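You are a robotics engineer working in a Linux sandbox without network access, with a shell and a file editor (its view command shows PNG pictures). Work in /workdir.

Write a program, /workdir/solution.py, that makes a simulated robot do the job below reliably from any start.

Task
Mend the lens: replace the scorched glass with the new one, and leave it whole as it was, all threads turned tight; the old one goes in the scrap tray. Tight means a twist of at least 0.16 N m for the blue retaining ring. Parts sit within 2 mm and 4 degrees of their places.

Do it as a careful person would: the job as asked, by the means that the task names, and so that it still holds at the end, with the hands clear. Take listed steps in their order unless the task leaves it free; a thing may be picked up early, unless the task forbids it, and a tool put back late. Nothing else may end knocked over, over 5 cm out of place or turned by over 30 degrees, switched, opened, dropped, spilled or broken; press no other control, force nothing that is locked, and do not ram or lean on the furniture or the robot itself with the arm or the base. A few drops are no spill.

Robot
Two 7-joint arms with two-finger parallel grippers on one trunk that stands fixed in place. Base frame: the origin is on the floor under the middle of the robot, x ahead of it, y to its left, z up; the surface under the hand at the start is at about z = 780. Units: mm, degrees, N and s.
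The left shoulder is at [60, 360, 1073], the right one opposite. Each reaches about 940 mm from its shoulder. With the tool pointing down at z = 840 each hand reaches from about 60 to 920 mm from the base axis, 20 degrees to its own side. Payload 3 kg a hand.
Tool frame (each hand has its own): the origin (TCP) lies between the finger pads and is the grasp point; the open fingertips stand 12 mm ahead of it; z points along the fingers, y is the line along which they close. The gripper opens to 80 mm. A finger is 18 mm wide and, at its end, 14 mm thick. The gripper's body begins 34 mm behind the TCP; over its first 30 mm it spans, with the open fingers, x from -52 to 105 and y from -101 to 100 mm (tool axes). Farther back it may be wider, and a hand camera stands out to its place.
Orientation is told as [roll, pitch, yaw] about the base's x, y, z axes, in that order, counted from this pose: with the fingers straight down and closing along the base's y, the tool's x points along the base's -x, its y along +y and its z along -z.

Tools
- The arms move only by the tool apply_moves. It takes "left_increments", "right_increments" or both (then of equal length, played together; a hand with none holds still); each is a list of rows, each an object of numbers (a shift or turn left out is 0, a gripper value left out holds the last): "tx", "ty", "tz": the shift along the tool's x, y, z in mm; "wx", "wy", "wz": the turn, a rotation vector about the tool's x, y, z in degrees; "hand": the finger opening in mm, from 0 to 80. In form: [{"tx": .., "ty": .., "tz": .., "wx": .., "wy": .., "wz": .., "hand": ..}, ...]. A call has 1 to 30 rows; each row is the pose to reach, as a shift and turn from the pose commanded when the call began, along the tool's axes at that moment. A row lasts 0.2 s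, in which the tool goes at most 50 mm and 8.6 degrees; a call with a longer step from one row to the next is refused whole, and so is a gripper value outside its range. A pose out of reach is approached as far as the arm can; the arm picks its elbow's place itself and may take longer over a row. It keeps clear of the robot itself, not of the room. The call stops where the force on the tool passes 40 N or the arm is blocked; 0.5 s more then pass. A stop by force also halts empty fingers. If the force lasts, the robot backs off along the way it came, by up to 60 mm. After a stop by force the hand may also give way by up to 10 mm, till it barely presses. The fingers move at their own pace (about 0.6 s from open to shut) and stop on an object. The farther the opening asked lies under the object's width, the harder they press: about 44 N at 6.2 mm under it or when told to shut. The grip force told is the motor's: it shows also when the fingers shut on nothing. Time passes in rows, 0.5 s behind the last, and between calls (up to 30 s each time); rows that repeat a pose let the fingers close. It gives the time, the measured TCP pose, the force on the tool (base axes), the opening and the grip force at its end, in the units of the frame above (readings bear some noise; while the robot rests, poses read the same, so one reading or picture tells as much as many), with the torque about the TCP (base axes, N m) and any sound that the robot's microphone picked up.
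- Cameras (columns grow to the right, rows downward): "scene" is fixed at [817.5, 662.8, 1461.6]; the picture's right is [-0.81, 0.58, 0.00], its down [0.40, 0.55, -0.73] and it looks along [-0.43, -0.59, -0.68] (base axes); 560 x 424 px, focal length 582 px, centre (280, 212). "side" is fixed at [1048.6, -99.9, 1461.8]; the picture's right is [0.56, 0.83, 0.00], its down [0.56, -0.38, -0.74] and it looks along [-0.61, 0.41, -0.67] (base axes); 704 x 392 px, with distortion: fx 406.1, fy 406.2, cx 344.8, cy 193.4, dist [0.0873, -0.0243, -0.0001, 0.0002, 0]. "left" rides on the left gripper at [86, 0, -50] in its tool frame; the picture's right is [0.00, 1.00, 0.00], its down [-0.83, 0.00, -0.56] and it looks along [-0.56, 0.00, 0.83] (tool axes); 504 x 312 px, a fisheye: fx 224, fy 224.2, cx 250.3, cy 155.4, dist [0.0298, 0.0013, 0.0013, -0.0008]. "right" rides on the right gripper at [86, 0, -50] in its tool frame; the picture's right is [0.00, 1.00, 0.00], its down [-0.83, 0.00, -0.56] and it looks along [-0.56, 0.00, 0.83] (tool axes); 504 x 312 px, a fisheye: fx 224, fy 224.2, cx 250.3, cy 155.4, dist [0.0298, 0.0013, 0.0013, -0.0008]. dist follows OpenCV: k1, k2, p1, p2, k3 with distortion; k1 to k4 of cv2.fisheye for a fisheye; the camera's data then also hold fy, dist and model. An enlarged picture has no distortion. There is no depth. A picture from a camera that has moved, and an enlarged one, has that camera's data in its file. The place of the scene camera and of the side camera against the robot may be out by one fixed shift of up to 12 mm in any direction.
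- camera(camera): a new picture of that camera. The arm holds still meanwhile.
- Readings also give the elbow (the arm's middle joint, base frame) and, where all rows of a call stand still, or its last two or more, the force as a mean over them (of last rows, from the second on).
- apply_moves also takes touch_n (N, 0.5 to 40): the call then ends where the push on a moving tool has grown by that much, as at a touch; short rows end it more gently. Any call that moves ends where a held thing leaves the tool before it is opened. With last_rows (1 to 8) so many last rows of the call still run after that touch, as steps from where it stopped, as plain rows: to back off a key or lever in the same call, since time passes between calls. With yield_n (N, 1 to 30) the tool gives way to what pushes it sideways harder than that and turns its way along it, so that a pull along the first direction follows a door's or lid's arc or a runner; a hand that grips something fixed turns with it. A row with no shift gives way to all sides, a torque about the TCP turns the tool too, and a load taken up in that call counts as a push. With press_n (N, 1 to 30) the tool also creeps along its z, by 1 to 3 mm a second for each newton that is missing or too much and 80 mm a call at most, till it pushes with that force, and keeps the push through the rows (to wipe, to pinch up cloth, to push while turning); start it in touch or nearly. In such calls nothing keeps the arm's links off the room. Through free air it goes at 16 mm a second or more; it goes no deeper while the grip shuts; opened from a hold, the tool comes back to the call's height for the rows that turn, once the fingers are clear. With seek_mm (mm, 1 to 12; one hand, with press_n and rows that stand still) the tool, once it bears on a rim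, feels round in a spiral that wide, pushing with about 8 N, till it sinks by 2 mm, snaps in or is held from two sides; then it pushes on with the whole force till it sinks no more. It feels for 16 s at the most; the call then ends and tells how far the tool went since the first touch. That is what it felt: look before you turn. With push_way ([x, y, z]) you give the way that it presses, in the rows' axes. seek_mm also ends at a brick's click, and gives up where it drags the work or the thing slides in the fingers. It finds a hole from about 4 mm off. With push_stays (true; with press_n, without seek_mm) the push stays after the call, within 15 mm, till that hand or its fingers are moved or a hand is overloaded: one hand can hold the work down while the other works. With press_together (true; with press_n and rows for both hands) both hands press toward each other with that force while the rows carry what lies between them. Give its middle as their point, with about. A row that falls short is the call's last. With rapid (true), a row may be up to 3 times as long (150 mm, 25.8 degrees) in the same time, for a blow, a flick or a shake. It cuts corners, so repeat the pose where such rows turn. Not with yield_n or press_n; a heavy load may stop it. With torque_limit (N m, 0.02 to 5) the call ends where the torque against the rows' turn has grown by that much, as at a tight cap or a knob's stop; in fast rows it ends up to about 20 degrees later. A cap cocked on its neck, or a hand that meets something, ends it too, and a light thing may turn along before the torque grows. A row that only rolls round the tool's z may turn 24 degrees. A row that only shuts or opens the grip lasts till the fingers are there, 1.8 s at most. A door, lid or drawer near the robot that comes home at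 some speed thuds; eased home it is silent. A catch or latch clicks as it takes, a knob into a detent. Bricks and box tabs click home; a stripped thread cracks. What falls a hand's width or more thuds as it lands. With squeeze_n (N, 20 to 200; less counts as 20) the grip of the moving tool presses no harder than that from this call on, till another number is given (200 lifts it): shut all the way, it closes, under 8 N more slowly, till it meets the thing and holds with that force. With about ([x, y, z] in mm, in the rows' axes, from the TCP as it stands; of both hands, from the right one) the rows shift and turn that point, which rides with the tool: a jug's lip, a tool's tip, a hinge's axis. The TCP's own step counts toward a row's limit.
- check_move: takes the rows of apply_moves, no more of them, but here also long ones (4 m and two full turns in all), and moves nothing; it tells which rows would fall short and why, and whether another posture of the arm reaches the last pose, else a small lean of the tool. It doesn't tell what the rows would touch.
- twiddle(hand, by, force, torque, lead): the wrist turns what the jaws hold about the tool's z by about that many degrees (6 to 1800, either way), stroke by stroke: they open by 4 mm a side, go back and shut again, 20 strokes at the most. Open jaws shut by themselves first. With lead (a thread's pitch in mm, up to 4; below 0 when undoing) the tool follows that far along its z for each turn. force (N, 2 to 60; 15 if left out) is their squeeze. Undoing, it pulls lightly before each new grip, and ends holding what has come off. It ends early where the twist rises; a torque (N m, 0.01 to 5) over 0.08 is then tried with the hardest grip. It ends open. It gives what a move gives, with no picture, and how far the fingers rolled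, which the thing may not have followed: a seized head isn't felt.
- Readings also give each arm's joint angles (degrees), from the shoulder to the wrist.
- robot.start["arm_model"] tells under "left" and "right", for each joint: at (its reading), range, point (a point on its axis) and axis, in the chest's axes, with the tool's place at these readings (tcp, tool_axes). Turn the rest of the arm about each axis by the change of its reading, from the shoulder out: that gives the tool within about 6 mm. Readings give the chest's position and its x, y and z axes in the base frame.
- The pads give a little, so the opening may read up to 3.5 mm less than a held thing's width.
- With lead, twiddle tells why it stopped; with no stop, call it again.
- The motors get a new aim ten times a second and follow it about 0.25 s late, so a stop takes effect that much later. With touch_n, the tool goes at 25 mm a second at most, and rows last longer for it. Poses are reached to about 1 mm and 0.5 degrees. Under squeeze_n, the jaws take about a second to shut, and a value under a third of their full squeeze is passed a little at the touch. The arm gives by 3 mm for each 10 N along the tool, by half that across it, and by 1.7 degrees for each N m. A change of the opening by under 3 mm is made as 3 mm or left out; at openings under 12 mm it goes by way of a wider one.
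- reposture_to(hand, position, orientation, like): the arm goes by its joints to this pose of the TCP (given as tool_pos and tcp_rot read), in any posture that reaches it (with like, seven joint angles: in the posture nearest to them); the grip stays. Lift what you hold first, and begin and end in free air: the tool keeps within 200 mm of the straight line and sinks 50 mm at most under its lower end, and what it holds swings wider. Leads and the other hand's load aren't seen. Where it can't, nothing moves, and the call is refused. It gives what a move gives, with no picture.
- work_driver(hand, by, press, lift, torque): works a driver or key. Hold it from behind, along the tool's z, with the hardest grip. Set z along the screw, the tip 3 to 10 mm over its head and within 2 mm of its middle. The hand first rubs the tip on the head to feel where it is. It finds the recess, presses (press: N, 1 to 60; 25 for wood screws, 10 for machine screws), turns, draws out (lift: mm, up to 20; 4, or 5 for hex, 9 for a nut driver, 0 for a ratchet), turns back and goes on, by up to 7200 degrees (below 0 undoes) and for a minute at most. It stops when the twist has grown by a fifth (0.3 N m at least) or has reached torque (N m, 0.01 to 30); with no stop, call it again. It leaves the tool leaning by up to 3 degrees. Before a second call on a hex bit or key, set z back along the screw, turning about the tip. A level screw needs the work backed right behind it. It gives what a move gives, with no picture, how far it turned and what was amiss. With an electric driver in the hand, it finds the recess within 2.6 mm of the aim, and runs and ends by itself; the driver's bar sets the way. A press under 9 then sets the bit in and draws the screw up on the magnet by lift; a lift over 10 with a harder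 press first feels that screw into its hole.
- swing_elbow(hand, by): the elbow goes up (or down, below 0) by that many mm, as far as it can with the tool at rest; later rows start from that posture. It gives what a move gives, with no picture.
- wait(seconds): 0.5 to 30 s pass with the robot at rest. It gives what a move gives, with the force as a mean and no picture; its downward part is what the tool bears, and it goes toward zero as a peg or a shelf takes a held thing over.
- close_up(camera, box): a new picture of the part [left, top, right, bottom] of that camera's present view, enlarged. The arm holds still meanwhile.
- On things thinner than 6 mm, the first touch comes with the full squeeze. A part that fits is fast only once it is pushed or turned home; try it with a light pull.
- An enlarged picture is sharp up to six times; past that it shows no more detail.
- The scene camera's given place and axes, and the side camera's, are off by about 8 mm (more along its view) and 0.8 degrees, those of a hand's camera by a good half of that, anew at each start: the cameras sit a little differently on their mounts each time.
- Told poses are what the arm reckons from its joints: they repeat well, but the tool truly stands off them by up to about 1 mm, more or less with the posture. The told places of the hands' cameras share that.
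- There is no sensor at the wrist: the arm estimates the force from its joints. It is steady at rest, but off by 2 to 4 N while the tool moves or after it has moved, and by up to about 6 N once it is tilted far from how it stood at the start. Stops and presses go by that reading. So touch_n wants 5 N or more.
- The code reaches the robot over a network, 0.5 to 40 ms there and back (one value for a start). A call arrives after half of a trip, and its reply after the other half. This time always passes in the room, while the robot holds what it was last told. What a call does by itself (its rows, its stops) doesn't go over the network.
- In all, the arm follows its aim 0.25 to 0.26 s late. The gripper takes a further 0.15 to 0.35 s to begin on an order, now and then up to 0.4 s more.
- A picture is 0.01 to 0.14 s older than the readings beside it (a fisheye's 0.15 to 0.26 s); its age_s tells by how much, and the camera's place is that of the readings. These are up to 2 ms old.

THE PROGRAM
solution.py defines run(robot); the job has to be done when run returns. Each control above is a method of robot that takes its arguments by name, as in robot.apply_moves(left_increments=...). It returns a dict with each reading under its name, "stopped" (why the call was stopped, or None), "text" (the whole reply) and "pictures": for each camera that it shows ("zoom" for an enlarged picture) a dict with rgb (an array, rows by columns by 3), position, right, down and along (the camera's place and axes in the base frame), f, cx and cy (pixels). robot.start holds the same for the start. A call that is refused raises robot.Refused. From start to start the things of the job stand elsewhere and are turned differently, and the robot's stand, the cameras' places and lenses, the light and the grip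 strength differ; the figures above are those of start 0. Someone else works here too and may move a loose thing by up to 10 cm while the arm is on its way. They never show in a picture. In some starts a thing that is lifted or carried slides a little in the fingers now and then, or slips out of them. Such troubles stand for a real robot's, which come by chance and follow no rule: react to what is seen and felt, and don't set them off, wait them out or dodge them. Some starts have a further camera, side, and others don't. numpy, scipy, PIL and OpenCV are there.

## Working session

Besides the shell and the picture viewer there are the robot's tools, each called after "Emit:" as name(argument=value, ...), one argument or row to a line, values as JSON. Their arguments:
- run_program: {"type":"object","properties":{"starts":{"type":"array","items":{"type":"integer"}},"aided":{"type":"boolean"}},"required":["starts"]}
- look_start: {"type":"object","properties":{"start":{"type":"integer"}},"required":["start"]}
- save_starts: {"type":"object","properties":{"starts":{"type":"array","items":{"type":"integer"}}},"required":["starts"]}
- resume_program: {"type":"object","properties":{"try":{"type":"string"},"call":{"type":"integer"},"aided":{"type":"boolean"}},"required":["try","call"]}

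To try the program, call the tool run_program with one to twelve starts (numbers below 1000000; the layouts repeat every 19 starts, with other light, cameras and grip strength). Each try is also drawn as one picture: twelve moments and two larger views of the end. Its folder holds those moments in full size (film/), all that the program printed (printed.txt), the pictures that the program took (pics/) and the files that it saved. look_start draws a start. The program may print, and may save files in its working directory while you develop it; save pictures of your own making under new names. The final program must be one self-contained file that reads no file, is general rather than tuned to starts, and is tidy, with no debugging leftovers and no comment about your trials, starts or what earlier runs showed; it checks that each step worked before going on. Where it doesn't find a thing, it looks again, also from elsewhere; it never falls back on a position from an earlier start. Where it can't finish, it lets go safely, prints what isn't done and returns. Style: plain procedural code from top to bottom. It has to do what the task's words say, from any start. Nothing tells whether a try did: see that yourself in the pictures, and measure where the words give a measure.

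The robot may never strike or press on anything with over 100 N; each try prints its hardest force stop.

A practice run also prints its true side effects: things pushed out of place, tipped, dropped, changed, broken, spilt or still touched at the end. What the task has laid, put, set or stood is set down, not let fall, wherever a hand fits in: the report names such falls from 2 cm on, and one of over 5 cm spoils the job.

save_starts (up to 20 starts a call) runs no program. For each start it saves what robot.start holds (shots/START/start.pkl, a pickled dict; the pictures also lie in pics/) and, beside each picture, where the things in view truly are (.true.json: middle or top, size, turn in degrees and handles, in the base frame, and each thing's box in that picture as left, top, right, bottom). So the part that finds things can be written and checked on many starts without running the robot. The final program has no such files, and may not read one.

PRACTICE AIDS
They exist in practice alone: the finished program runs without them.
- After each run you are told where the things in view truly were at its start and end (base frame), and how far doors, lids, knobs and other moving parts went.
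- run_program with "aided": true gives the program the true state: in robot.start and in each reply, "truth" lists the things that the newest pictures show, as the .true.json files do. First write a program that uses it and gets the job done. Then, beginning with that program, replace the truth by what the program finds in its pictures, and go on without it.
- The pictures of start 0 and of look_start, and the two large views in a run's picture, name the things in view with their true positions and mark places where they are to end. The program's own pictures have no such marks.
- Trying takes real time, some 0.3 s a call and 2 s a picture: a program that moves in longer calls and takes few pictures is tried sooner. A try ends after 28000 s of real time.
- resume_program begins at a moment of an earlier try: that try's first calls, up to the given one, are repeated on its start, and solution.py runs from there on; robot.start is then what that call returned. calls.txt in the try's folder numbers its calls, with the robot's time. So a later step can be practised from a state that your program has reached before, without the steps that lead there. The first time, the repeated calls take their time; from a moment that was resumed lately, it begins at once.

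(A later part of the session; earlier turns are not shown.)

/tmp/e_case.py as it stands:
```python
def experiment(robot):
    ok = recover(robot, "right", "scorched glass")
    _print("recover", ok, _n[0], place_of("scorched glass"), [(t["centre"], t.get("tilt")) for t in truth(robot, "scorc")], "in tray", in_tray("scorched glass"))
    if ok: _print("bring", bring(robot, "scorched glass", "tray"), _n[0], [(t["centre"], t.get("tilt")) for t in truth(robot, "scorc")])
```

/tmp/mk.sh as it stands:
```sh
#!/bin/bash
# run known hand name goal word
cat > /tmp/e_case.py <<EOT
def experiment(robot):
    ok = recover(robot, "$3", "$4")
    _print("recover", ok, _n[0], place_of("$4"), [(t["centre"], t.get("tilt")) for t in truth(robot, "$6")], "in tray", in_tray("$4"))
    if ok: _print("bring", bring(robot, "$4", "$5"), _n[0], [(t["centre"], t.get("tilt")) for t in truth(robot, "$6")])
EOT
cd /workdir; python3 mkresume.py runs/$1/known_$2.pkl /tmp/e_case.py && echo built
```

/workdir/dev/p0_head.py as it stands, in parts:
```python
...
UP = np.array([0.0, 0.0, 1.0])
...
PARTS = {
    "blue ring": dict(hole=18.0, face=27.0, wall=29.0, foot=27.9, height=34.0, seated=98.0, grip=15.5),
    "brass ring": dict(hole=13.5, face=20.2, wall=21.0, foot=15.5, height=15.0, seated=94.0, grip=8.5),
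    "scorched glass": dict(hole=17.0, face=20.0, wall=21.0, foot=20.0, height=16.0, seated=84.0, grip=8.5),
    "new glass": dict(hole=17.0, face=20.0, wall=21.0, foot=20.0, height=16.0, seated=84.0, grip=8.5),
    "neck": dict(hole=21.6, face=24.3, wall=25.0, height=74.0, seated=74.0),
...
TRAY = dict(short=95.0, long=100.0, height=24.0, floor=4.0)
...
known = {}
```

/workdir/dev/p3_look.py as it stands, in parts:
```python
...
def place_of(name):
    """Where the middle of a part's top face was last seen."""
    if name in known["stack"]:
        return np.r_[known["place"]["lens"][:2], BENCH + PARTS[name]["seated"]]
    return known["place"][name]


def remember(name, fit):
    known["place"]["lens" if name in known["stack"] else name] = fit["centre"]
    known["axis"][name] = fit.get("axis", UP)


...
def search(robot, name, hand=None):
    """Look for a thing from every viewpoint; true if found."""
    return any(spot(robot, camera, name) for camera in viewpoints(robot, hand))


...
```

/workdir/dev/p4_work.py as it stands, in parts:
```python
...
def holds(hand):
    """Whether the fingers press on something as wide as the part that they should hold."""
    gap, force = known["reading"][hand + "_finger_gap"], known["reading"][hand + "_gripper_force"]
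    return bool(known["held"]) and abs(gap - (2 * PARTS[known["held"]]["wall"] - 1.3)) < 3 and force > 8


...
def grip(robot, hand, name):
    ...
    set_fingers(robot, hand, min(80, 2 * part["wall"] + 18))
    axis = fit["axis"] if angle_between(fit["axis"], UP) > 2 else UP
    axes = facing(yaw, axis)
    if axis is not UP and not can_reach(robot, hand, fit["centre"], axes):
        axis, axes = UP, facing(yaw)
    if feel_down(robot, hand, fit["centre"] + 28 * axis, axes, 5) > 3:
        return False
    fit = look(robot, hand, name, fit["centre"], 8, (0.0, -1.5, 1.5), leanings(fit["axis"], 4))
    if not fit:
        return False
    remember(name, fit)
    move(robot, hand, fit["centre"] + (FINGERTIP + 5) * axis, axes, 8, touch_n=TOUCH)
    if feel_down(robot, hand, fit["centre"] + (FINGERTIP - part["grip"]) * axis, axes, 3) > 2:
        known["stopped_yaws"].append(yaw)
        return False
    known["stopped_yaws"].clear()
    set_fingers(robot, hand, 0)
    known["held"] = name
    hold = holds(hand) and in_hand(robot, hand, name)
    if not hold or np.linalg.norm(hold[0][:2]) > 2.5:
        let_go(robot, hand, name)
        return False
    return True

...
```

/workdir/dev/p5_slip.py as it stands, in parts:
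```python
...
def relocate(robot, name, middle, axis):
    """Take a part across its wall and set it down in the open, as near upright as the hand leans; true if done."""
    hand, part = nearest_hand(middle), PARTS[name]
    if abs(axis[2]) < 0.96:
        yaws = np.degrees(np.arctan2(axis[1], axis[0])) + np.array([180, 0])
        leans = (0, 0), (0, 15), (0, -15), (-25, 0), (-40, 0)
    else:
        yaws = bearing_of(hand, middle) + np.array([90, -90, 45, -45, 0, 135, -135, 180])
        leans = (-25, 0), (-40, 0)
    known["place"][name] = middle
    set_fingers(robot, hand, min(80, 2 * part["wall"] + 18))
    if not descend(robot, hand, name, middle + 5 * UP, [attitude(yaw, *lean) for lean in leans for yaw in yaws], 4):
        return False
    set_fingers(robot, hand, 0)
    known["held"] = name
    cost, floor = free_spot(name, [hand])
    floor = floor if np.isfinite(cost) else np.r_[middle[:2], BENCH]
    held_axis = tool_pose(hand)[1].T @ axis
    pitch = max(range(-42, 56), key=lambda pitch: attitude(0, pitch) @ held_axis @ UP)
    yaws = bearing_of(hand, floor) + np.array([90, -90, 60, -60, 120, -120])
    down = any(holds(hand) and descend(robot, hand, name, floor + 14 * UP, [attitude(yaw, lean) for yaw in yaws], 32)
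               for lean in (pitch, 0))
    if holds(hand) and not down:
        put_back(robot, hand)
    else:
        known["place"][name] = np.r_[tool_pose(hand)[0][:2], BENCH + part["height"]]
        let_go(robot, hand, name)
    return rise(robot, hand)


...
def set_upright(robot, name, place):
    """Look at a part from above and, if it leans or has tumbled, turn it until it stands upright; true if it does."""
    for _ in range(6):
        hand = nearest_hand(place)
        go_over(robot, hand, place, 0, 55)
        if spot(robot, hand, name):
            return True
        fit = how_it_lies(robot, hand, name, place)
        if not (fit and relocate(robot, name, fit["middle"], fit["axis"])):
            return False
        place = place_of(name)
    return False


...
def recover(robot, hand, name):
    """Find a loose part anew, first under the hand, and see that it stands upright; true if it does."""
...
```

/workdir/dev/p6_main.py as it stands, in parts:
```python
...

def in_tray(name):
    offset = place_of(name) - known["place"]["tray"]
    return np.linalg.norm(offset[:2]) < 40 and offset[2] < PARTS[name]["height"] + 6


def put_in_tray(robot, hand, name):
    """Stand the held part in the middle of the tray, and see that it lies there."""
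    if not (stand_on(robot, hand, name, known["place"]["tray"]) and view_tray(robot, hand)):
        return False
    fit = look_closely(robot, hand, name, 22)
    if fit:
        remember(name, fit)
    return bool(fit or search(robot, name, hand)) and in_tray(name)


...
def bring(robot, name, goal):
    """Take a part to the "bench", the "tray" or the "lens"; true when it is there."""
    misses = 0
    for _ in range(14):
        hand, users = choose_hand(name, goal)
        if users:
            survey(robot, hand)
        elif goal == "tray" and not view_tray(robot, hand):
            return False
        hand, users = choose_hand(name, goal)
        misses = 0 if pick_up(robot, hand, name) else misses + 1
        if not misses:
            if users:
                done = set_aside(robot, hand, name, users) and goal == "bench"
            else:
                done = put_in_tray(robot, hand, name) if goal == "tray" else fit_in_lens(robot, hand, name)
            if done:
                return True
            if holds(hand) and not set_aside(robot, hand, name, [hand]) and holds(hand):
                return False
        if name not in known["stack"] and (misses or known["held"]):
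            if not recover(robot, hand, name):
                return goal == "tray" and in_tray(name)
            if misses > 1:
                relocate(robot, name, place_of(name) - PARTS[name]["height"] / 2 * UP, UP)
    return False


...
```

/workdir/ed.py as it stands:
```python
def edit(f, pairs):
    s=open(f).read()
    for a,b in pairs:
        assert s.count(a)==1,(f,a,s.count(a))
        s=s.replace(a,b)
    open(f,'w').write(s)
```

```bash
cd /workdir && cat dev/p1_vision.py
```

```text
# ---------------------------------------------------------------- camera geometry

def project(picture, points):
    """Pixel coordinates of base-frame points; points behind the camera fall off the picture."""
    offset = np.asarray(points, float) - picture["position"]
    x, y, z = offset @ picture["right"], offset @ picture["down"], offset @ picture["along"]
    if picture.get("model") == "fisheye":
        k = picture["dist"]
        radius = np.hypot(x, y) + 1e-9
        angle = np.arctan2(radius, z)
        square = angle ** 2
        scale = angle * (1 + square * (k[0] + square * (k[1] + square * (k[2] + square * k[3])))) / radius
        scale = np.where(angle < 1.3, scale, 1e3)
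    else:
        scale = 1 / np.maximum(z, 1e-3)
        if "dist" in picture:
            square = np.minimum((x * x + y * y) * scale ** 2, 1.5)
            scale = scale * (1 + square * (picture["dist"][0] + square * picture["dist"][1]))
    return np.stack([picture["cx"] + picture["f"] * x * scale,
                     picture["cy"] + picture.get("fy", picture["f"]) * y * scale], -1)


def in_picture(picture, pixels, margin=2):
    rows, columns = picture["rgb"].shape[:2]
    return ((pixels >= margin) & (pixels < [columns - 1 - margin, rows - 1 - margin])).all(-1)


def remounted(picture, mount):
    """The picture with its camera shifted and turned by a mounting error (camera axes; mm, degrees)."""
    axes = np.column_stack([picture["right"], picture["down"], picture["along"]])
    right, down, along = (axes @ Rotation.from_rotvec(mount[3:], degrees=True).as_matrix()).T
    return dict(picture, position=picture["position"] + axes @ mount[:3], right=right, down=down, along=along)


def colours_at(picture, points):
    """Colours seen at a two-dimensional array of points, and which of the points are in view."""
    if "smooth" not in picture:
        picture["smooth"] = cv2.GaussianBlur(picture["rgb"].astype(np.float32), (0, 0), 0.8)
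    pixels = project(picture, points).astype(np.float32)
    colours = cv2.remap(picture["smooth"], pixels[..., 0], pixels[..., 1], cv2.INTER_LINEAR,
                        borderMode=cv2.BORDER_REPLICATE)
    return colours, in_picture(picture, pixels)


def plane_axes(axis):
    first = np.cross([0.0, 1.0, 0.0], axis)
    first /= np.linalg.norm(first)
    return first, np.cross(axis, first)


def plane_grid(centre, axis, half, cell):
    """A square grid of points on the plane through centre at right angles to axis."""
    steps = np.arange(-int(half / cell), int(half / cell) + 1) * cell
    first, second = plane_axes(axis)
    return centre + steps[None, :, None] * first + steps[:, None, None] * second


def spokes(axis, count):
    first, second = plane_axes(axis)
    angles = np.linspace(0, 2 * np.pi, count, endpoint=False)
    return np.outer(np.cos(angles), first) + np.outer(np.sin(angles), second)


def leaned(axis, *angles):
    return Rotation.from_rotvec(np.dot(angles, plane_axes(axis)), degrees=True).apply(axis)


def leanings(axis, *angles):
    return [axis] + [leaned(axis, *angle * way[:2]) for angle in angles for way in spokes(UP, 8)]


def angle_between(first, second):
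    return float(np.degrees(np.arccos(np.clip(first @ second, -1, 1))))


# ---------------------------------------------------------------- finding round parts

def face_likeness(name, colours):
    """From 0 to 1: how well colours suit the top face of a part."""
    red, green, blue = np.moveaxis(colours + 4.0, -1, 0)
    top = np.maximum(np.maximum(red, green), blue)
    if name == "blue ring":
        return np.clip(((blue - red) / top - 0.25) / 0.2, 0, 1)
    glare = np.clip((np.minimum(red, green) - 225) / 20, 0, 1)
    if name == "brass ring":
        return np.maximum(np.clip(((np.minimum(red, green) - blue) / top - 0.1) / 0.15, 0, 1), glare)
    tint = (top - np.minimum(np.minimum(red, green), blue)) / top
    return np.clip((0.4 - tint) / 0.15, 0, 1) * np.clip((top - 50) / 50, 0, 1)


def rim_candidates(picture, name, centre, axis, span, cell, count):
    """The places on one plane where edges and colour look most like the part's top face."""
    part = PARTS[name]
    reach = part["face"] + 3 * cell
    grid = plane_grid(centre, axis, span + reach, cell)
    colours, visible = colours_at(picture, grid)
    slope = cv2.Sobel(colours, -1, 1, 0) / 8 + 1j * cv2.Sobel(colours, -1, 0, 1) / 8
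    bearing = (slope ** 2).sum(2)
    bearing *= visible / (np.abs(bearing) + 30)

    x, y, _ = np.moveaxis(plane_grid(np.zeros(3), UP, reach, cell), -1, 0)
    radius = np.hypot(x, y)
    rims = [np.exp(-0.5 * ((radius - part[key]) / cell) ** 2) for key in ("hole", "face")]
    face = np.exp(-((2 * radius - part["hole"] - part["face"]) / (part["face"] - part["hole"]) * 1.5) ** 4)
    face /= face.sum()
    pattern = (0.6 * rims[0] / rims[0].sum() + 0.4 * rims[1] / rims[1].sum()) * np.exp(2j * np.arctan2(y, x))

    def correlate(image, kernel):
        return cv2.matchTemplate(image.astype(np.float32), kernel.astype(np.float32), cv2.TM_CCORR)

    score = correlate(bearing.real, pattern.real) + correlate(bearing.imag, pattern.imag)
    score *= correlate(face_likeness(name, colours) * visible, face) ** 2
    peaks = np.argwhere((score >= cv2.dilate(score, np.ones((5, 5)))) & (score > 0.03))
    peaks = sorted(peaks, key=lambda peak: -score[tuple(peak)])[:count]
    border = len(x) // 2
    return [(float(score[row, column]), grid[row + border, column + border], axis) for row, column in peaks]


def rim_rays(picture, centre, axis, radius, window):
    """Viewing rays through the strongest edge within window of a circle, spoke by spoke."""
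    step = 0.05
    outward = spokes(axis, 3 * SPOKES)
    radii = radius + np.arange(-window - 4 * step, window + 4.5 * step, step)
    colours, visible = colours_at(picture, centre + radii[:, None, None] * outward)
    colours = colours.reshape(len(radii), SPOKES, 3, 3).mean(2)
    contrast = np.linalg.norm(colours[6:] - colours[:-6], axis=2)
    peak, spoke = contrast[1:-1].argmax(0) + 1, np.arange(SPOKES)
    before, top, after = contrast[peak - 1, spoke], contrast[peak, spoke], contrast[peak + 1, spoke]
    found = (top >= before) & (top >= after) & (top > 5) & visible[:, 1::3].all(0)
    shift = np.clip(0.5 * (before - after) / np.minimum(before - 2 * top + after, -1e-6), -0.5, 0.5)
    points = centre + (radii[peak + 3] + step * shift)[:, None] * outward[1::3]
    return (points - picture["position"])[found]


def ray_radii(origin, rays, centre, axis):
    """How far from centre the rays meet the plane of a top face."""
    length = ((centre - origin) @ axis) / (rays @ axis)
    return np.linalg.norm(origin + length[:, None] * rays - centre, axis=1)


def fit_rims(picture, name, centre, axis, may_lean):
    """Refine a part's pose on the two rims of its top face; the score is the share of rim found."""
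    radii = PARTS[name]["hole"], PARTS[name]["face"]
    unknowns = np.r_[centre, 0.0, 0.0, 0.0]

    def misfit(values):
        normal = leaned(axis, *values[3:5])
        misses = [ray_radii(picture["position"], found, values[:3], normal) - radius - sign * values[5]
                  for found, radius, sign in zip(rays, radii, (-1, 1))]
        return np.concatenate(misses + [values[3:5] * (0.01 if may_lean else 3.0), [2 * values[5]]])

    for window in (1.0, 0.6, 0.35, 0.35):
        rays = [rim_rays(picture, unknowns[:3], leaned(axis, *unknowns[3:5]), radius, window) for radius in radii]
        if len(rays[0]) < SPOKES / 5:
            return None
        result = least_squares(misfit, unknowns, loss="cauchy", f_scale=window / 4, max_nfev=12)
        unknowns = result.x
    centre, axis = unknowns[:3], leaned(axis, *unknowns[3:5])
    pixel = np.linalg.norm(centre - picture["position"]) / picture["f"]
    hits = np.exp(-0.5 * (result.fun[:-3] / np.clip(0.7 * pixel, 0.13, 0.25)) ** 2)
    score = (0.6 * hits[:len(rays[0])].sum() + 0.4 * hits[len(rays[0]):].sum()) / SPOKES
    margin = min(0.3 + 3 * pixel, 0.35 * (radii[1] - radii[0]))
    band = np.linspace(radii[0] + margin, radii[1] - margin, 8)
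    colours, visible = colours_at(picture, centre + band[:, None, None] * spokes(axis, SPOKES))
    plain = np.mean(np.linalg.norm(np.diff(colours, axis=0), axis=2).max(0) < 25)
    score *= plain * np.mean(face_likeness(name, colours) * visible) ** 0.5
    return dict(centre=centre, axis=axis, score=float(score), rays=rays)


def measure(picture, name, centre, span, depths=(0.0,), axes=(UP,), may_lean=False):
    """The best fit of a part's top face near centre, tried at several depths along the line of sight."""
    sight = centre - picture["position"]
    sight /= abs(sight @ axes[0])
    candidates = [candidate for depth in depths for axis in axes
                  for candidate in rim_candidates(picture, name, centre + depth * sight, axis, span, 0.5, 2)]
    candidates.sort(key=lambda candidate: -candidate[0])
    best = None
    for _, place, axis in candidates[:8]:
        fit = fit_rims(picture, name, place, axis, may_lean)
        if fit and (best is None or fit["score"] > best["score"]):
            best = fit
        if best and best["score"] > 0.85:
            break
    return best


def scorched_share(picture, fit):
    """The share of a glass that shows brown."""
    face_colour, _ = colours_at(picture, fit["centre"] + 18.5 * spokes(fit["axis"], SPOKES)[None])
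    pane = fit["centre"] - 7.0 * fit["axis"] + np.arange(9.0, 15.0)[:, None, None] * spokes(fit["axis"], SPOKES)
    colours, _ = colours_at(picture, pane)
    red, green, blue = np.moveaxis((colours + 4) / np.median(face_colour[0] + 4, axis=0), -1, 0)
    return float(np.mean((red > 1.1 * green) & (red > 1.25 * blue)))


def find_leaning(picture, name, centre):
    """The pose of the part nearest to centre that shows its top face, however steeply it leans, or None."""
    height = PARTS[name]["height"]
    tiles = plane_grid(np.r_[centre[:2], BENCH + height + 6], UP, 45, 45).reshape(-1, 3)
    for tile in sorted(tiles, key=lambda tile: np.linalg.norm(tile - centre)):
        fit = measure(picture, name, tile, 25, (0.0, -8.0, 8.0), leanings(UP, 25, 40, 55), may_lean=True)
        if fit and fit["score"] > SURE:
            return dict(middle=fit["centre"] - height / 2 * fit["axis"], axis=fit["axis"])
    return None


def fit_outline(origin, outline, name):
    """The tumbled pose in which a part best casts an outline on a level plane; leaning poses count as less likely."""
    face, wall, foot, height = (PARTS[name][key] for key in ("face", "wall", "foot", "height"))
    corners = (foot, 0), (wall, wall - foot), (wall, height - wall + face), (face, height)
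    ways = spokes(UP, 36)
    poses = [(axis, 0.0) for axis in (-UP, *spokes(UP, 150))]
    poses += [(leaned(-UP, *angle * way[:2]), 0.3) for angle in (20, 40, 60) for way in spokes(UP, 24)]
    fits = []
    for axis, doubt in poses:
        rims = np.vstack([radius * spokes(axis, 48) + (level - height / 2) * axis for radius, level in corners])
        middle = np.r_[outline.mean(0)[:2], BENCH - rims[:, 2].min()]
        for _ in range(4):
            rays = middle + rims - origin
            cast = origin + rays * (outline[0, 2] - origin[2]) / rays[:, 2:]
            misses = (outline @ ways.T).max(0) - (cast @ ways.T).max(0)
            middle += 2 * misses @ ways / len(ways)
        fits.append(dict(middle=middle, axis=axis, miss=misses.std() + abs(misses.mean()) / 3 + doubt))
    return min(fits, key=lambda fit: fit["miss"])


def find_tumbled(picture, name, centre, span, cell):
    """The pose of a part that lies on its side or upside down round centre, or None."""
    part = PARTS[name]
    grid = plane_grid(np.r_[centre[:2], BENCH + part["wall"]], UP, span, cell)
    colours, visible = colours_at(picture, grid)
    blueness = (colours[..., 2] - colours[..., 0]) / (colours.max(-1) + 4)
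    visible &= face_likeness(name, colours) > 0.1
    fits = []
    for level in np.arange(-0.15, 0.65, 0.07):
        patches = visible & (blueness > level if name == "blue ring" else blueness < level)
        patches = cv2.morphologyEx(patches.astype(np.uint8), cv2.MORPH_OPEN, np.ones((3, 3), np.uint8))
        fits += [fit_outline(picture["position"], grid[contour[:, 0, 1], contour[:, 0, 0]], name)
                 for contour in cv2.findContours(patches, cv2.RETR_EXTERNAL, cv2.CHAIN_APPROX_SIMPLE)[0]
                 if 0.9 < cv2.minEnclosingCircle(contour)[1] * cell / part["wall"] < 1.8]
    fits = [fit for fit in fits if fit["miss"] < 1.6 and (fit["axis"][2] == 0 or "ring" in name)]
    return min(fits, key=lambda fit: fit["miss"], default=None)


# ---------------------------------------------------------------- finding the tray and free bench

def find_tray(picture):
    """The best fit of the yellow tray, its centre being the middle of the floor, or None."""
    cell = 2.0
    middle = BENCH_MAP.mean((0, 1))
    outline = True
    for height in (3.0, TRAY["height"] - 1):
        grid = plane_grid(middle + height * UP, UP, 560, cell)
        colours, visible = colours_at(picture, grid)
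        red, green, blue = np.moveaxis(colours + 4.0, -1, 0)
        yellow = visible & (red > 50) & (blue < 0.68 * green) & (green > 0.55 * red) & (green < 1.1 * red)
        filled = np.zeros(yellow.shape, np.uint8)
        closed = cv2.morphologyEx(yellow.astype(np.uint8), cv2.MORPH_CLOSE, np.ones((3, 3), np.uint8))
        cv2.drawContours(filled, cv2.findContours(closed, cv2.RETR_EXTERNAL, cv2.CHAIN_APPROX_SIMPLE)[0], -1, 1, -1)
        outline = outline & filled
    outline = cv2.morphologyEx(outline, cv2.MORPH_OPEN, np.ones((7, 7), np.uint8))
    fits = []
    for contour in cv2.findContours(outline, cv2.RETR_EXTERNAL, cv2.CHAIN_APPROX_SIMPLE)[0]:
        (column, row), sides, _ = cv2.minAreaRect(contour)
        short, long = (np.sort(sides) + 1) * cell
        miss = max(abs(short - TRAY["short"]), abs(long - TRAY["long"]))
        if miss < 12 and cv2.contourArea(contour) > 0.7 * sides[0] * sides[1]:
            centre = np.r_[grid[0, 0, :2] + cell * np.array([column, row]), BENCH + TRAY["floor"]]
            fits.append(dict(centre=centre, miss=miss))
    return min(fits, key=lambda fit: fit["miss"], default=None)


def bench_tones(picture):
    """Brightness and two colour ratios, as logarithms, for each cell of the bench map."""
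    colours, visible = colours_at(picture, BENCH_MAP)
    red, green, blue = np.moveaxis(np.log(colours + 6.0), -1, 0)
    return np.stack([green, red - green, blue - green], -1), visible


def bare_bench(tones, usual):
    """The cells that have the bench's usual colour and no edge in them."""
    alike = (np.abs(tones - usual) < [0.75, 0.11, 0.12]).all(-1)
    spread = cv2.morphologyEx(tones[..., 0], cv2.MORPH_GRADIENT, np.ones((3, 3), np.uint8))
    taken = (~alike | (spread > 0.3)).astype(np.uint8)
    _, labels, sizes, _ = cv2.connectedComponentsWithStats(taken)
    return (taken == 0) | (sizes[labels, cv2.CC_STAT_AREA] < 22)
```

```bash
cd /workdir && sed -n '/^def viewpoints/,/^def survey/p' dev/p3_look.py; cat dev/hooks.py; cat rep.sh; cat ed.py; grep -v '\. apply' runs/036_start204/log.txt | head -80
```

```text
def viewpoints(robot, hand):
    """The cameras to look with in turn: as they stand, then with the hands taken to other places."""
    fixed = [camera for camera in ("scene", "side") if camera in robot.start["pictures"]]
    yield from ([hand] if hand else []) + fixed
    if known["held"]:
        return
    for x, y in ((560, 120), (680, 60), (460, 200), (640, 300), (560, -60)):
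        for viewer in HANDS:
            travel(robot, viewer, np.array([x, SIDE[viewer] * y, BENCH + 280]), facing(0))
            yield viewer
        yield from fixed


def search(robot, name, hand=None):
    """Look for a thing from every viewpoint; true if found."""
    return any(spot(robot, camera, name) for camera in viewpoints(robot, hand))


def calibrate(robot, hand):
    """Learn how the hand's camera sits on its mount from views of the blue ring; true on success."""
    ring = place_of("blue ring")
    station = ring.copy()
    station[:2] += (SHOULDER[hand] - ring[:2]) * max(0, 1 - (REACH - 25) / stretch(hand, ring))
    known["mount"].pop(hand, None)
    views = []
    guess = ring
    for height, wrist in ((110, 0), (110, 70), (45, 70), (45, -70), (110, -70)):
        travel(robot, hand, station + height * UP, facing(bearing_of(hand, station) + wrist))
        fit = look(robot, hand, "blue ring", guess, 22 if views else 40, np.arange(-20, 21, 1.6))
        if fit:
            views.append(fit)
            guess = np.r_[fit["centre"][:2], ring[2]]
        elif not views:
            return False
    if len(views) < 4:
        return False

    def rim_misses(values):
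        misses = []
        for view in views:
            told, true = view["picture"], remounted(view["picture"], values[:6])
            turn = sum(np.outer(told[key], true[key]) for key in ("right", "down", "along"))
            for rays, key in zip(view["rays"], ("hole", "face")):
                radii = ray_radii(true["position"], rays @ turn, np.r_[values[6:], ring[2]], UP)
                misses.append(radii - PARTS["blue ring"][key])
        return np.concatenate(misses)

    def misfit(values):
        return np.r_[values[:3] / 8, values[3:6] / 0.4, np.arcsinh(2 * rim_misses(values)) / 4]

    values = least_squares(misfit, np.r_[np.zeros(6), guess[:2]]).x
    known["place"]["lens"] = np.r_[values[6:], ring[2]]
    if np.percentile(np.abs(rim_misses(values)), 90) > 1.2:
        return False
    known["mount"][hand] = values[:6]
    return True


def survey(robot, hand):


# ======== development hooks ========
import time as _time, pickle as _pickle, os as _os
np.set_printoptions(precision=2, suppress=True, linewidth=200)
_log = open("log.txt", "w")
_n = [0]
_depth = [0]
def _say(*a):
    print("%3d" % _n[0], " " * _depth[0], *a, file=_log, flush=True)
_print = print
def print(*a, **k):
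    if "file" in k: return _print(*a, **k)
    _say("PRINT", *a)
    if not str(a[0]).isupper(): _print(*a)
class _Proxy:
    def __init__(s, r): s._r = r; s.start = r.start; s.Refused = r.Refused
    def __getattr__(s, m):
        f = getattr(s._r, m)
        def g(**k):
            _n[0] += 1
            r = f(**k)
            if "left_tool_pos" in r:
                h = k.get("hand") or ("left" if "left_increments" in k else "right")
                ex = [l for l in r["text"].split("\n") if not l.startswith(("left", "right", "chest", "time", "stopped"))]
                if "heard" in r["text"] or "left the tool" in r["text"]: _say("EVENT", ex, r["stopped"])
                st = (r["stopped"] or "").replace("; the commanded pose now lies on the row's line, as far along as the tool got", "").replace("the force on the tool changed by as much as was asked", "touch")
                _say(".", m[:5], h[0], {a: b for a, b in k.items() if "incr" not in a and a not in ("hand", "squeeze_n")} or "", "t%.0f" % r["time"], r[h + "_tool_pos"], r[h + "_tcp_rot"], "F", r[h + "_contact_force"], "Mz", r[h + "_moment"][2], "gap", r[h + "_finger_gap"], r[h + "_gripper_force"], st, ex or "")
            return r
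        return g
def _plain():
    return {k: (v if k != "reading" else None) for k, v in known.items()}
def _short(v):
    if isinstance(v, dict) and "score" in v: return "fit(%s tilt %s s%.2f)" % (v["centre"], v["axis"][:2] * 57.3, v["score"])
    if isinstance(v, dict) and "axis" not in v: return str(v["centre"])
    if isinstance(v, dict) and "miss" in v: return "tumbled(%s axis %s miss %.2f)" % (v["middle"], v["axis"], v["miss"])
    if isinstance(v, tuple): return "(" + ", ".join(_short(x) for x in v) + ")"
    if isinstance(v, (float, np.floating)): return "%.2f" % v
    return str(v)
def _trace(name, enter=True):
    f = globals()[name]
    def g(*a, **k):
        args = " ".join(x for x in a if isinstance(x, str))
        if enter: _say(">", name, args); _depth[0] += 1
        if name in ("pick_up", "screw_on", "search", "recover", "relocate"): _pickle.dump(_plain(), open("known_%d.pkl" % _n[0], "wb"))
        t = _time.process_time()
        r = f(*a, **k)
        if enter: _depth[0] -= 1
        _say("<", name, args, _short(r), "" if enter else "%.1fs" % (_time.process_time() - t))
        if name == "find_tumbled":
            _pickle.dump((({x: y for x, y in a[0].items() if x != "smooth"},) + a[1:], k), open("t_%03d.pkl" % _n[0], "wb"))
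        if name == "measure":
            _pickle.dump((({x: y for x, y in a[0].items() if x != "smooth"},) + a[1:], k), open("m_%03d.pkl" % _n[0], "wb"))
        if name == "calibrate": _say("   mount", known["mount"], known["place"])
        if name == "free_spot": cv2.imwrite("bare_%03d.png" % _n[0], known["bare"].astype(np.uint8) * 255)
        return r
    globals()[name] = g
for _f in "bring pick_up grip seat set_aside stand_on put_in_tray search calibrate unscrew screw_on fit_in_lens tighten put_back recover set_upright relocate descend".split():
    if _f in globals(): _trace(_f)
for _f in "measure scorched_share in_hand spot free_spot find_tray choose_hand twist_of feel_down can_reach find_tumbled find_leaning".split(): _trace(_f, False)
_run = run
def run(robot):
    try: _run(_Proxy(robot))
    finally: _pickle.dump(_plain(), open("known_end.pkl", "wb"))
#!/bin/bash
# compact report of unusual things in a run's log
for d in "$@"; do echo "== $d"; grep -v '\. apply' $d/log.txt | grep 'False\|None\|EVENT\|PRINT\|twist_of' | grep -v 'spot scene\|spot side\|find_tray' | cut -c1-170 | head -${N:-14}; done
def edit(f, pairs):
    s=open(f).read()
    for a,b in pairs:
        assert s.count(a)==1,(f,a,s.count(a))
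        s=s.replace(a,b)
    open(f,'w').write(s)
  1  . wait r {'seconds': 0.5} t371 [666.2, -109.1, 885.7] [-0.2, -0.3, 36.1] F [-0.8, 1.7, -0.6] Mz 0.11 gap 0.0 19.4  
  5  > recover right scorched glass
  9   < measure scorched glass fit([850.18 230.84 767.35] tilt [-13.73  -1.28] s0.21) 0.9s
 10   < measure scorched glass fit([685.64 -87.43 796.21] tilt [ -8.94 -19.92] s0.18) 0.9s
 11   < measure scorched glass fit([810.57  73.22 855.7 ] tilt [-10.25   0.76] s0.20) 0.9s
 12   < measure scorched glass fit([797.4   89.76 863.37] tilt [-7.15  7.87] s0.18) 0.8s
 13   < measure scorched glass fit([834.71  69.78 865.67] tilt [ 0.4  -0.29] s0.19) 0.9s
 14   < measure scorched glass fit([753.16 112.06 876.58] tilt [-10.96  -1.39] s0.19) 0.8s
 14   < spot right scorched glass False 5.7s
 15   < find_tumbled scorched glass None 1.3s
 15   > set_upright scorched glass
 19    < measure scorched glass fit([803.9  166.02 806.07] tilt [-9.13  0.35] s0.19) 0.8s
 20    < measure scorched glass fit([691.97 -19.1  885.05] tilt [0.29 1.68] s0.21) 0.9s
 21    < measure scorched glass fit([809.31 182.69 796.08] tilt [-0.07 -0.1 ] s0.81) 0.8s
 21    < scorched_share  0.00 0.0s
 22    < measure scorched glass fit([678.19 -93.59 809.69] tilt [ -2.2  -30.24] s0.37) 0.9s
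 23    < measure scorched glass fit([994.4  -86.13 851.51] tilt [-0.53 -1.75] s0.18) 0.6s
 24    < measure scorched glass fit([1024.21  315.84  812.63] tilt [-0.28  1.88] s0.32) 0.8s
 24    < spot right scorched glass False 5.1s
 26    < measure scorched glass fit([678.94 -94.3  808.41] tilt [  0.06 -33.04] s0.90) 0.6s
 26    < find_leaning scorched glass {'middle': array([678.94, -89.69, 801.87]), 'axis': array([ 0.  , -0.58,  0.82])} 0.6s
 26    > relocate scorched glass
 27     > descend right scorched glass
 30      < can_reach right True 0.0s
 32     < descend right scorched glass True 
 33     < free_spot scorched glass (55.73, [ 778. -128.  780.]) 0.0s
 36    < relocate scorched glass True 
 40    < measure scorched glass fit([808.7  174.97 801.15] tilt [-8.52 -0.68] s0.19) 0.9s
 41    < measure scorched glass fit([700.65  -5.16 876.91] tilt [-1.68 -2.03] s0.18) 1.0s
 42    < measure scorched glass fit([809.16 182.62 795.82] tilt [-0.11 -0.08] s0.89) 0.5s
 42    < scorched_share  0.00 0.0s
 43    < measure scorched glass fit([677.06 -94.76 809.73] tilt [ -1.06 -28.3 ] s0.38) 1.0s
 44    < measure scorched glass fit([717.37 270.32 822.02] tilt [-0.43 -1.03] s0.32) 0.9s
 45    < measure scorched glass fit([787.85  -7.05 868.05] tilt [ 1.21 10.57] s0.14) 1.0s
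 45    < spot right scorched glass False 5.7s
 47    < measure scorched glass fit([677.73 -95.43 808.06] tilt [ -0.33 -31.32] s0.93) 0.7s
 47    < find_leaning scorched glass {'middle': array([677.78, -91.05, 801.36]), 'axis': array([-0.01, -0.55,  0.84])} 0.7s
 47    > relocate scorched glass
 48     > descend right scorched glass
 51      < can_reach right True 0.0s
 53     < descend right scorched glass True 
 54     < free_spot scorched glass (49.22, [ 766. -132.  780.]) 0.0s
 57    < relocate scorched glass True 
 61    < measure scorched glass fit([811.03 179.85 797.52] tilt [-1.72 -6.9 ] s0.20) 0.9s
 62    < measure scorched glass fit([700.18  -5.47 876.64] tilt [-1.52 -2.14] s0.18) 1.0s
 63    < measure scorched glass fit([809.29 182.66 795.64] tilt [-0.08 -0.07] s0.88) 0.6s
 63    < scorched_share  0.00 0.0s
 64    < measure scorched glass fit([672.98 -94.87 809.13] tilt [ -2.81 -27.46] s0.39) 1.0s
 65    < measure scorched glass fit([756.4   88.36 845.07] tilt [ -7.03 -12.26] s0.31) 0.9s
 66    < measure scorched glass fit([788.36  -6.95 866.71] tilt [ 0.54 10.19] s0.14) 1.0s
 66    < spot right scorched glass False 5.8s
 68    < measure scorched glass fit([673.58 -95.5  807.47] tilt [ -2.15 -30.73] s0.93) 0.7s
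 68    < find_leaning scorched glass {'middle': array([673.88, -91.22, 800.72]), 'axis': array([-0.04, -0.54,  0.84])} 0.7s
 68    > relocate scorched glass
 69     > descend right scorched glass
 72      < can_reach right True 0.0s
 74     < descend right scorched glass True 
 75     < free_spot scorched glass (48.25, [ 762. -132.  780.]) 0.0s
 75     > descend right scorched glass
 78      < can_reach right True 0.0s
 80     < descend right scorched glass True 
 83    < relocate scorched glass True 
 87    < measure scorched glass fit([805.35 151.11 812.78] tilt [-7.32  1.78] s0.21) 0.8s
 88    < measure scorched glass fit([ 761.58 -146.49  799.38] tilt [-0.23  0.16] s0.99) 0.6s
 88    < scorched_share  0.93 0.0s
 88    < spot right scorched glass True 1.8s
 88   < set_upright scorched glass True 
 88  < recover right scorched glass True 
 89  > bring scorched glass tray
 89   < choose_hand scorched glass tray (right, []) 0.0s
 92   < find_tray  [ 748.2 -175.6  784. ] 0.1s
 92   < spot right tray True 0.1s
 92   < choose_hand scorched glass tray (right, []) 0.0s
 92   > pick_up right scorched glass
 92    > grip right scorched glass
 95     < measure scorched glass fit([ 761.71 -146.78  799.67] tilt [-0.21 -0.05] s0.93) 1.1s
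 99     < feel_down right -0.17 0.0s
100     < measure scorched glass fit([ 761.4  -146.56  800.24] tilt [-0.15 -0.05] s0.95) 0.2s
102     < feel_down right 0.36 0.0s
104     < measure scorched glass fit([ 762.01 -148.29  800.55] tilt [-0.88 -0.3 ] s0.96) 0.9s
```

```bash
cd /workdir && ls runs/033_start209 | grep -v '^m_\|^t_\|^known\|^bare' ; grep -il 'slip' runs/*/*.txt | head -20; sed -n 1,400p runs/036_start204/calls.txt | tail -3
```

```text
calls.txt
film
film.png
pics
printed.txt
solution.py
runs/008_start2/log.txt
398 649.6 s apply_moves
399 652.0 s apply_moves
400 652.0 s camera
```

```bash
cd /workdir && grep -h 'gap' runs/03[345]_*/log.txt | grep -o 'gap [0-9.]* [0-9.]*' | awk '$3>8 && $2>30 {print $2}' | sort -n | uniq -c | awk '{printf "%s:%s ", $2, $1}'
```

```text
39.9:4 40.0:28 40.1:20 40.2:18 40.3:51 40.4:12 40.5:15 40.6:54 40.7:25 40.8:24 40.9:45 41.0:53 41.1:34 41.2:27 41.3:17 41.4:18 56.3:8 56.4:20 56.5:9 56.6:44 56.7:56 56.8:17 56.9:45 57.0:120 57.1:74 57.2:64 57.3:81 57.4:157 57.5:65 57.6:16 57.7:15 57.8:14 57.9:3 58.0:7 
```

```bash
cd /workdir && cat > /tmp/e1.py <<'EOF'
from ed import edit
edit("dev/p4_work.py", [
('''    return bool(known["held"]) and abs(gap - (2 * PARTS[known["held"]]["wall"] - 1.3)) < 3 and force > 8''',
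 '''    return bool(known["held"]) and -4.3 < gap - 2 * PARTS[known["held"]]["wall"] < 0.7 and force > 8'''),
])
edit("dev/p1_vision.py", [
('''    """The best fit of the yellow tray, its centre being the middle of the floor, or None."""''',
 '''    """The best fit of the yellow tray, with the middle of its floor and the direction of a side, or None."""'''),
('''        (column, row), sides, _ = cv2.minAreaRect(contour)''', '''        (column, row), sides, turn = cv2.minAreaRect(contour)'''),
('''            fits.append(dict(centre=centre, miss=miss))''',
 '''            axis = Rotation.from_euler("z", turn, degrees=True).apply([1.0, 0.0, 0.0])
            fits.append(dict(centre=centre, axis=axis, miss=miss))'''),
])
edit("dev/p6_main.py", [
('''def in_tray(name):
    offset = place_of(name) - known["place"]["tray"]
    return np.linalg.norm(offset[:2]) < 40 and offset[2] < PARTS[name]["height"] + 6


''', ''),
('''    return bool(fit or search(robot, name, hand)) and in_tray(name)''', '''    return bool(fit or search(robot, name, hand)) and scrapped(name)'''),
('''            if not recover(robot, hand, name):
                return goal == "tray" and in_tray(name)
''', '''            if not recover(robot, hand, name) or scrapped(name):
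                return scrapped(name)
'''),
])
edit("dev/p3_look.py", [
('''def remember(name, fit):''', '''def scrapped(name):
    """Whether this is the scorched glass and was last seen down between the tray's walls."""
    offset, side = place_of(name) - known["place"]["tray"], known["axis"]["tray"]
    aside = max(abs(offset @ side), abs(offset @ np.cross(UP, side)))
    return name == "scorched glass" and aside < TRAY["short"] / 2 - 10 and offset[2] < TRAY["height"] - 2


def remember(name, fit):'''),
])
edit("dev/p5_slip.py", [
('''    known["place"][name] = middle
    set_fingers''', '''    set_fingers'''),
('''    """Look at a part from above and, if it leans or has tumbled, turn it until it stands upright; true if it does."""''',
 '''    """Look at a part from above and turn it until it stands upright, unless it is scrapped; true if either holds."""'''),
('''        if not (fit and relocate(robot, name, fit["middle"], fit["axis"])):
            return False
''', '''        if not fit:
            return False
        known["place"][name] = fit["middle"]
        if scrapped(name):
            return True
        if not relocate(robot, name, fit["middle"], fit["axis"]):
            return False
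'''),
])
EOF
PYTHONPATH=. python3 /tmp/e1.py && sed -i 's/in_tray("\$4")/scrapped("$4")/; s/if ok: _print/if ok and not scrapped("$4"): _print/; s/^def experiment(robot):/def experiment(robot):\n    if "tray" not in known["axis"]: spot(robot, "scene", "tray") or spot(robot, "$3", "tray")/' /tmp/mk.sh && cat /tmp/mk.sh && grep -n 'in_tray' dev/*.py; sed -i 's/if isinstance(v, dict) and "axis" not in v: return str(v\["centre"\])/if isinstance(v, dict) and "centre" in v: return str(v["centre"]) + str(v.get("axis"))/' dev/hooks.py; /tmp/mk.sh 035_start204 216 right "scorched glass" tray scorc
```

```text
#!/bin/bash
# run known hand name goal word
cat > /tmp/e_case.py <<EOT
def experiment(robot):
    if "tray" not in known["axis"]: spot(robot, "scene", "tray") or spot(robot, "$3", "tray")
    ok = recover(robot, "$3", "$4")
    _print("recover", ok, _n[0], place_of("$4"), [(t["centre"], t.get("tilt")) for t in truth(robot, "$6")], "in tray", scrapped("$4"))
    if ok and not scrapped("$4"): _print("bring", bring(robot, "$4", "$5"), _n[0], [(t["centre"], t.get("tilt")) for t in truth(robot, "$6")])
EOT
cd /workdir; python3 mkresume.py runs/$1/known_$2.pkl /tmp/e_case.py && echo built
dev/hooks.py:58:for _f in "bring pick_up grip seat set_aside stand_on put_in_tray search calibrate unscrew screw_on fit_in_lens tighten put_back recover set_upright relocate descend".split():
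dev/p6_main.py:44:def put_in_tray(robot, hand, name):
dev/p6_main.py:84:                done = put_in_tray(robot, hand, name) if goal == "tray" else fit_in_lens(robot, hand, name)
built
```

Emit:
resume_program(
  try="035_start204",
  call=216,
  aided=true,
)

```text
start 204: the program ran to its end; ended at 391 s after 27 calls; force stops 0; side effects: none; picture: runs/037_start204/film.png
truly, at the start (base frame, mm): lens barrel middle [713.0, 20.0, 817.0], turned -54.0 degrees; new glass middle [808.0, 182.0, 788.0], turned 150.0 degrees; brass pressure ring middle [713.0, 20.0, 866.0], turned -54.0 degrees; blue retaining ring middle [713.0, 20.0, 861.0], turned -54.0 degrees; scorched glass middle [713.0, 20.0, 856.0], turned -54.0 degrees; lens scrap top [660.0, -120.0, 784.0], turned -90.0 degrees; scrap tray middle [660.0, -120.0, 792.0], turned -90.0 degrees; white optics pad middle [665.0, 165.0, 782.0], turned -90.0 degrees
truly, at the end (base frame, mm): lens barrel middle [713.0, 20.0, 817.0], turned -54.0 degrees; new glass middle [808.0, 182.0, 788.0], turned 150.0 degrees; brass pressure ring middle [729.0, 343.0, 787.0], turned -55.0 degrees; blue retaining ring middle [756.0, 252.0, 797.0], turned -69.0 degrees; scorched glass middle [678.0, -89.0, 802.0], turned -48.0 degrees; lens scrap top [660.0, -120.0, 784.0], turned -90.0 degrees; scrap tray middle [660.0, -120.0, 792.0], turned -90.0 degrees; white lot card middle [905.0, 40.0, 781.0], turned -87.0 degrees; white optics pad middle [665.0, 163.0, 782.0], turned -91.0 degrees; gauge plunger middle [1025.0, -110.0, 802.0], slid to -0.0 (shut 0.0, open 10.0); gauge needle middle [1046.0, -110.0, 903.0], turned to -0.0 degrees (shut 0.0, open 342.0); enamel mug middle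 [1010.0, -320.0, 910.0], turned 110.0 degrees; ink pad middle [950.0, 210.0, 788.0], turned -90.0 degrees; dark piston middle [1103.0, 18.0, 822.0], turned 60.0 degrees; dark piston middle [1103.0, 120.0, 822.0], turned -15.0 degrees
truly, parts that move: gauge plunger slides from 0 (shut) to 10 (open) mm: -0 at the start, -0 to -0 on the way, -0 at the end; gauge needle turns from 0 (shut) to 342 (open) degrees: -0 at the start, -0 to -0 on the way, -0 at the end
recover True 26 [679.06 -89.7  801.48] [([678.0, -89.0, 802.0], 35)] in tray True
```

```bash
cd /workdir && grep -n 'recover\|STAGED' runs/034_start208/log.txt | head; ls runs/034_start208/known_16* runs/034_start203/known_16* runs/034_start207/known_16*; /tmp/mk.sh 034_start203 163 left "brass ring" bench brass
```

```text
209:142   > recover left scorched glass
221:149   < recover left scorched glass True 
250:168     STAGED scorched glass [([592.0, 53.0, 800.0], 133)]
253:168   > recover left scorched glass
479:366   < recover left scorched glass False 
runs/034_start203/known_1606.pkl
runs/034_start203/known_1618.pkl
runs/034_start203/known_163.pkl
runs/034_start203/known_1632.pkl
runs/034_start203/known_1635.pkl
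runs/034_start203/known_1683.pkl
runs/034_start207/known_169.pkl
runs/034_start208/known_168.pkl
built
```

Emit:
resume_program(
  try="034_start203",
  call=163,
  aided=true,
)

```text
start 203: the program ran to its end; ended at 322 s after 41 calls; force stops 0; side effects: none; picture: runs/038_start203/film.png
truly, at the start (base frame, mm): lens barrel middle [646.0, -27.0, 817.0], turned -98.0 degrees; new glass middle [717.0, 87.0, 793.0], turned -152.0 degrees; brass pressure ring middle [646.0, -27.0, 866.0], turned -98.0 degrees; blue retaining ring middle [646.0, -27.0, 861.0], turned -98.0 degrees; scorched glass middle [646.0, -27.0, 856.0], turned -98.0 degrees; lens scrap top [660.0, -170.0, 784.0], turned -90.0 degrees; scrap tray middle [660.0, -170.0, 792.0], turned -90.0 degrees; white optics pad middle [734.0, 120.0, 782.0], turned -91.0 degrees; blue reset button middle [888.0, 319.0, 826.0], slid to -0.0 (shut 0.0, open 2.0); enamel mug middle [1010.0, -370.0, 910.0], turned 110.0 degrees
truly, at the end (base frame, mm): lens barrel middle [646.0, -28.0, 817.0], turned -98.0 degrees; new glass middle [717.0, 87.0, 793.0], turned -152.0 degrees; brass pressure ring middle [725.0, 221.0, 787.0], turned 90.0 degrees; blue retaining ring middle [631.0, 166.0, 797.0], turned -110.0 degrees; scorched glass middle [647.0, -28.0, 856.0], turned -97.0 degrees; lens scrap top [660.0, -170.0, 784.0], turned -90.0 degrees; white optics pad middle [734.0, 120.0, 782.0], turned -91.0 degrees; blue reset button middle [888.0, 319.0, 826.0], slid to -0.0 (shut 0.0, open 2.0); keyboard drawer middle [708.0, 280.0, 650.0], slid to 0.0 (shut 0.0, open 240.0); grade dial middle [885.0, 378.0, 834.0], turned to -45.0 degrees (shut -45.0, open 45.0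); ink pad middle [950.0, 160.0, 788.0], turned -90.0 degrees; rubber stamp middle [980.0, 259.0, 819.0], turned -90.0 degrees; extractor switch middle [885.0, 442.0, 834.0], turned to 40.0 degrees (shut -40.0, open 40.0); small cleaning brush middle [990.0, 350.0, 797.0], turned -90.0 degrees; white lot card middle [905.0, -10.0, 781.0], turned -87.0 degrees; dark piston middle [1103.0, 172.0, 822.0], turned -90.0 degrees
truly, parts that move: blue reset button slides from 0 (shut) to 2 (open) mm: -0 at the start, -0 to -0 on the way, -0 at the end; gauge needle turns from 0 (shut) to 342 (open) degrees: -0 at the start, -0 to -0 on the way, -0 at the end; keyboard drawer slides from 0 (shut) to 240 (open) mm: 0 at the start, 0 to 0 on the way, 0 at the end; gauge plunger slides from 0 (shut) to 10 (open) mm: -0 at the start, -0 to -0 on the way, -0 at the end; grade dial turns from -45 (shut) to 45 (open) degrees: -45 at the start, -45 to -45 on the way, -45 at the end; extractor switch turns from -40 (shut) to 40 (open) degrees: 40 at the start, 40 to 40 on the way, 40 at the end
recover True 13 [625.59 168.6  825.7 ] [([623.0, 170.0, 819.0], 16)] in tray False
bring True 40 [([725.0, 221.0, 787.0], 0)]
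```

```bash
cd /workdir && /tmp/mk.sh 034_start207 169 left "brass ring" bench brass
```

```text
built
```

Emit:
resume_program(
  try="034_start207",
  call=169,
  aided=true,
)

```text
start 207: the program ran to its end; ended at 398 s after 74 calls; force stops 0; side effects: none; picture: runs/039_start207/film.png
truly, at the start (base frame, mm): lens barrel middle [732.0, 27.0, 817.0], turned -82.0 degrees; new glass middle [594.0, -44.0, 788.0], turned -52.0 degrees; brass pressure ring middle [732.0, 27.0, 866.0], turned -82.0 degrees; blue retaining ring middle [732.0, 27.0, 861.0], turned -82.0 degrees; scorched glass middle [732.0, 27.0, 856.0], turned -82.0 degrees; lens scrap top [610.0, -220.0, 784.0], turned -90.0 degrees; blue reset button middle [838.0, 269.0, 826.0], slid to -0.0 (shut 0.0, open 2.0); grade dial middle [835.0, 328.0, 834.0], turned to -45.0 degrees (shut -45.0, open 45.0); scrap tray middle [610.0, -220.0, 792.0], turned -90.0 degrees; white optics pad middle [615.0, 65.0, 782.0], turned -90.0 degrees; extractor switch middle [835.0, 392.0, 834.0], turned to 40.0 degrees (shut -40.0, open 40.0); rubber stamp middle [930.0, 209.0, 819.0], turned -90.0 degrees; ink pad middle [900.0, 110.0, 788.0], turned -90.0 degrees; small cleaning brush middle [940.0, 300.0, 797.0], turned -90.0 degrees; keyboard drawer middle [658.0, 230.0, 650.0], slid to 0.0 (shut 0.0, open 240.0)
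truly, at the end (base frame, mm): lens barrel middle [732.0, 27.0, 817.0], turned -82.0 degrees; new glass middle [594.0, -44.0, 788.0], turned -52.0 degrees; brass pressure ring middle [746.0, -133.0, 787.0], turned -71.0 degrees; blue retaining ring middle [698.0, 183.0, 797.0], turned -133.0 degrees; scorched glass middle [732.0, 27.0, 856.0], turned -82.0 degrees; lens scrap top [610.0, -220.0, 784.0], turned -90.0 degrees; white lot card middle [855.0, -60.0, 781.0], turned -87.0 degrees; scrap tray middle [610.0, -220.0, 792.0], turned -90.0 degrees; white optics pad middle [615.0, 64.0, 782.0], turned -90.0 degrees; gauge plunger middle [975.0, -210.0, 802.0], slid to -0.0 (shut 0.0, open 10.0); ink pad middle [900.0, 110.0, 788.0], turned -90.0 degrees; dark piston middle [1053.0, -82.0, 822.0], turned 60.0 degrees; dark piston middle [1053.0, 20.0, 822.0], turned -15.0 degrees; rubber stamp middle [930.0, 209.0, 819.0], turned -90.0 degrees; green feed tray middle [1105.0, 20.0, 800.0], turned -89.0 degrees; dark piston middle [1053.0, 122.0, 822.0], turned -90.0 degrees
truly, parts that move: blue reset button slides from 0 (shut) to 2 (open) mm: -0 at the start, -0 to -0 on the way, -0 at the end; grade dial turns from -45 (shut) to 45 (open) degrees: -45 at the start, -45 to -45 on the way, -45 at the end; extractor switch turns from -40 (shut) to 40 (open) degrees: 40 at the start, 40 to 40 on the way, 40 at the end; keyboard drawer slides from 0 (shut) to 240 (open) mm: 0 at the start, 0 to 0 on the way, 0 at the end; bench scale tare button slides from 0 (shut) to 2 (open) mm: -0 at the start, -0 to -0 on the way, -0 at the end; gauge plunger slides from 0 (shut) to 10 (open) mm: -0 at the start, -0 to -0 on the way, -0 at the end
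recover True 47 [ 622.61 -115.86  794.88] [([622.0, -116.0, 787.0], 0)] in tray False
bring True 73 [([746.0, -133.0, 787.0], 0)]
```

```bash
cd /workdir && /tmp/mk.sh 034_start208 168 left "scorched glass" tray scorc
```

```text
built
```

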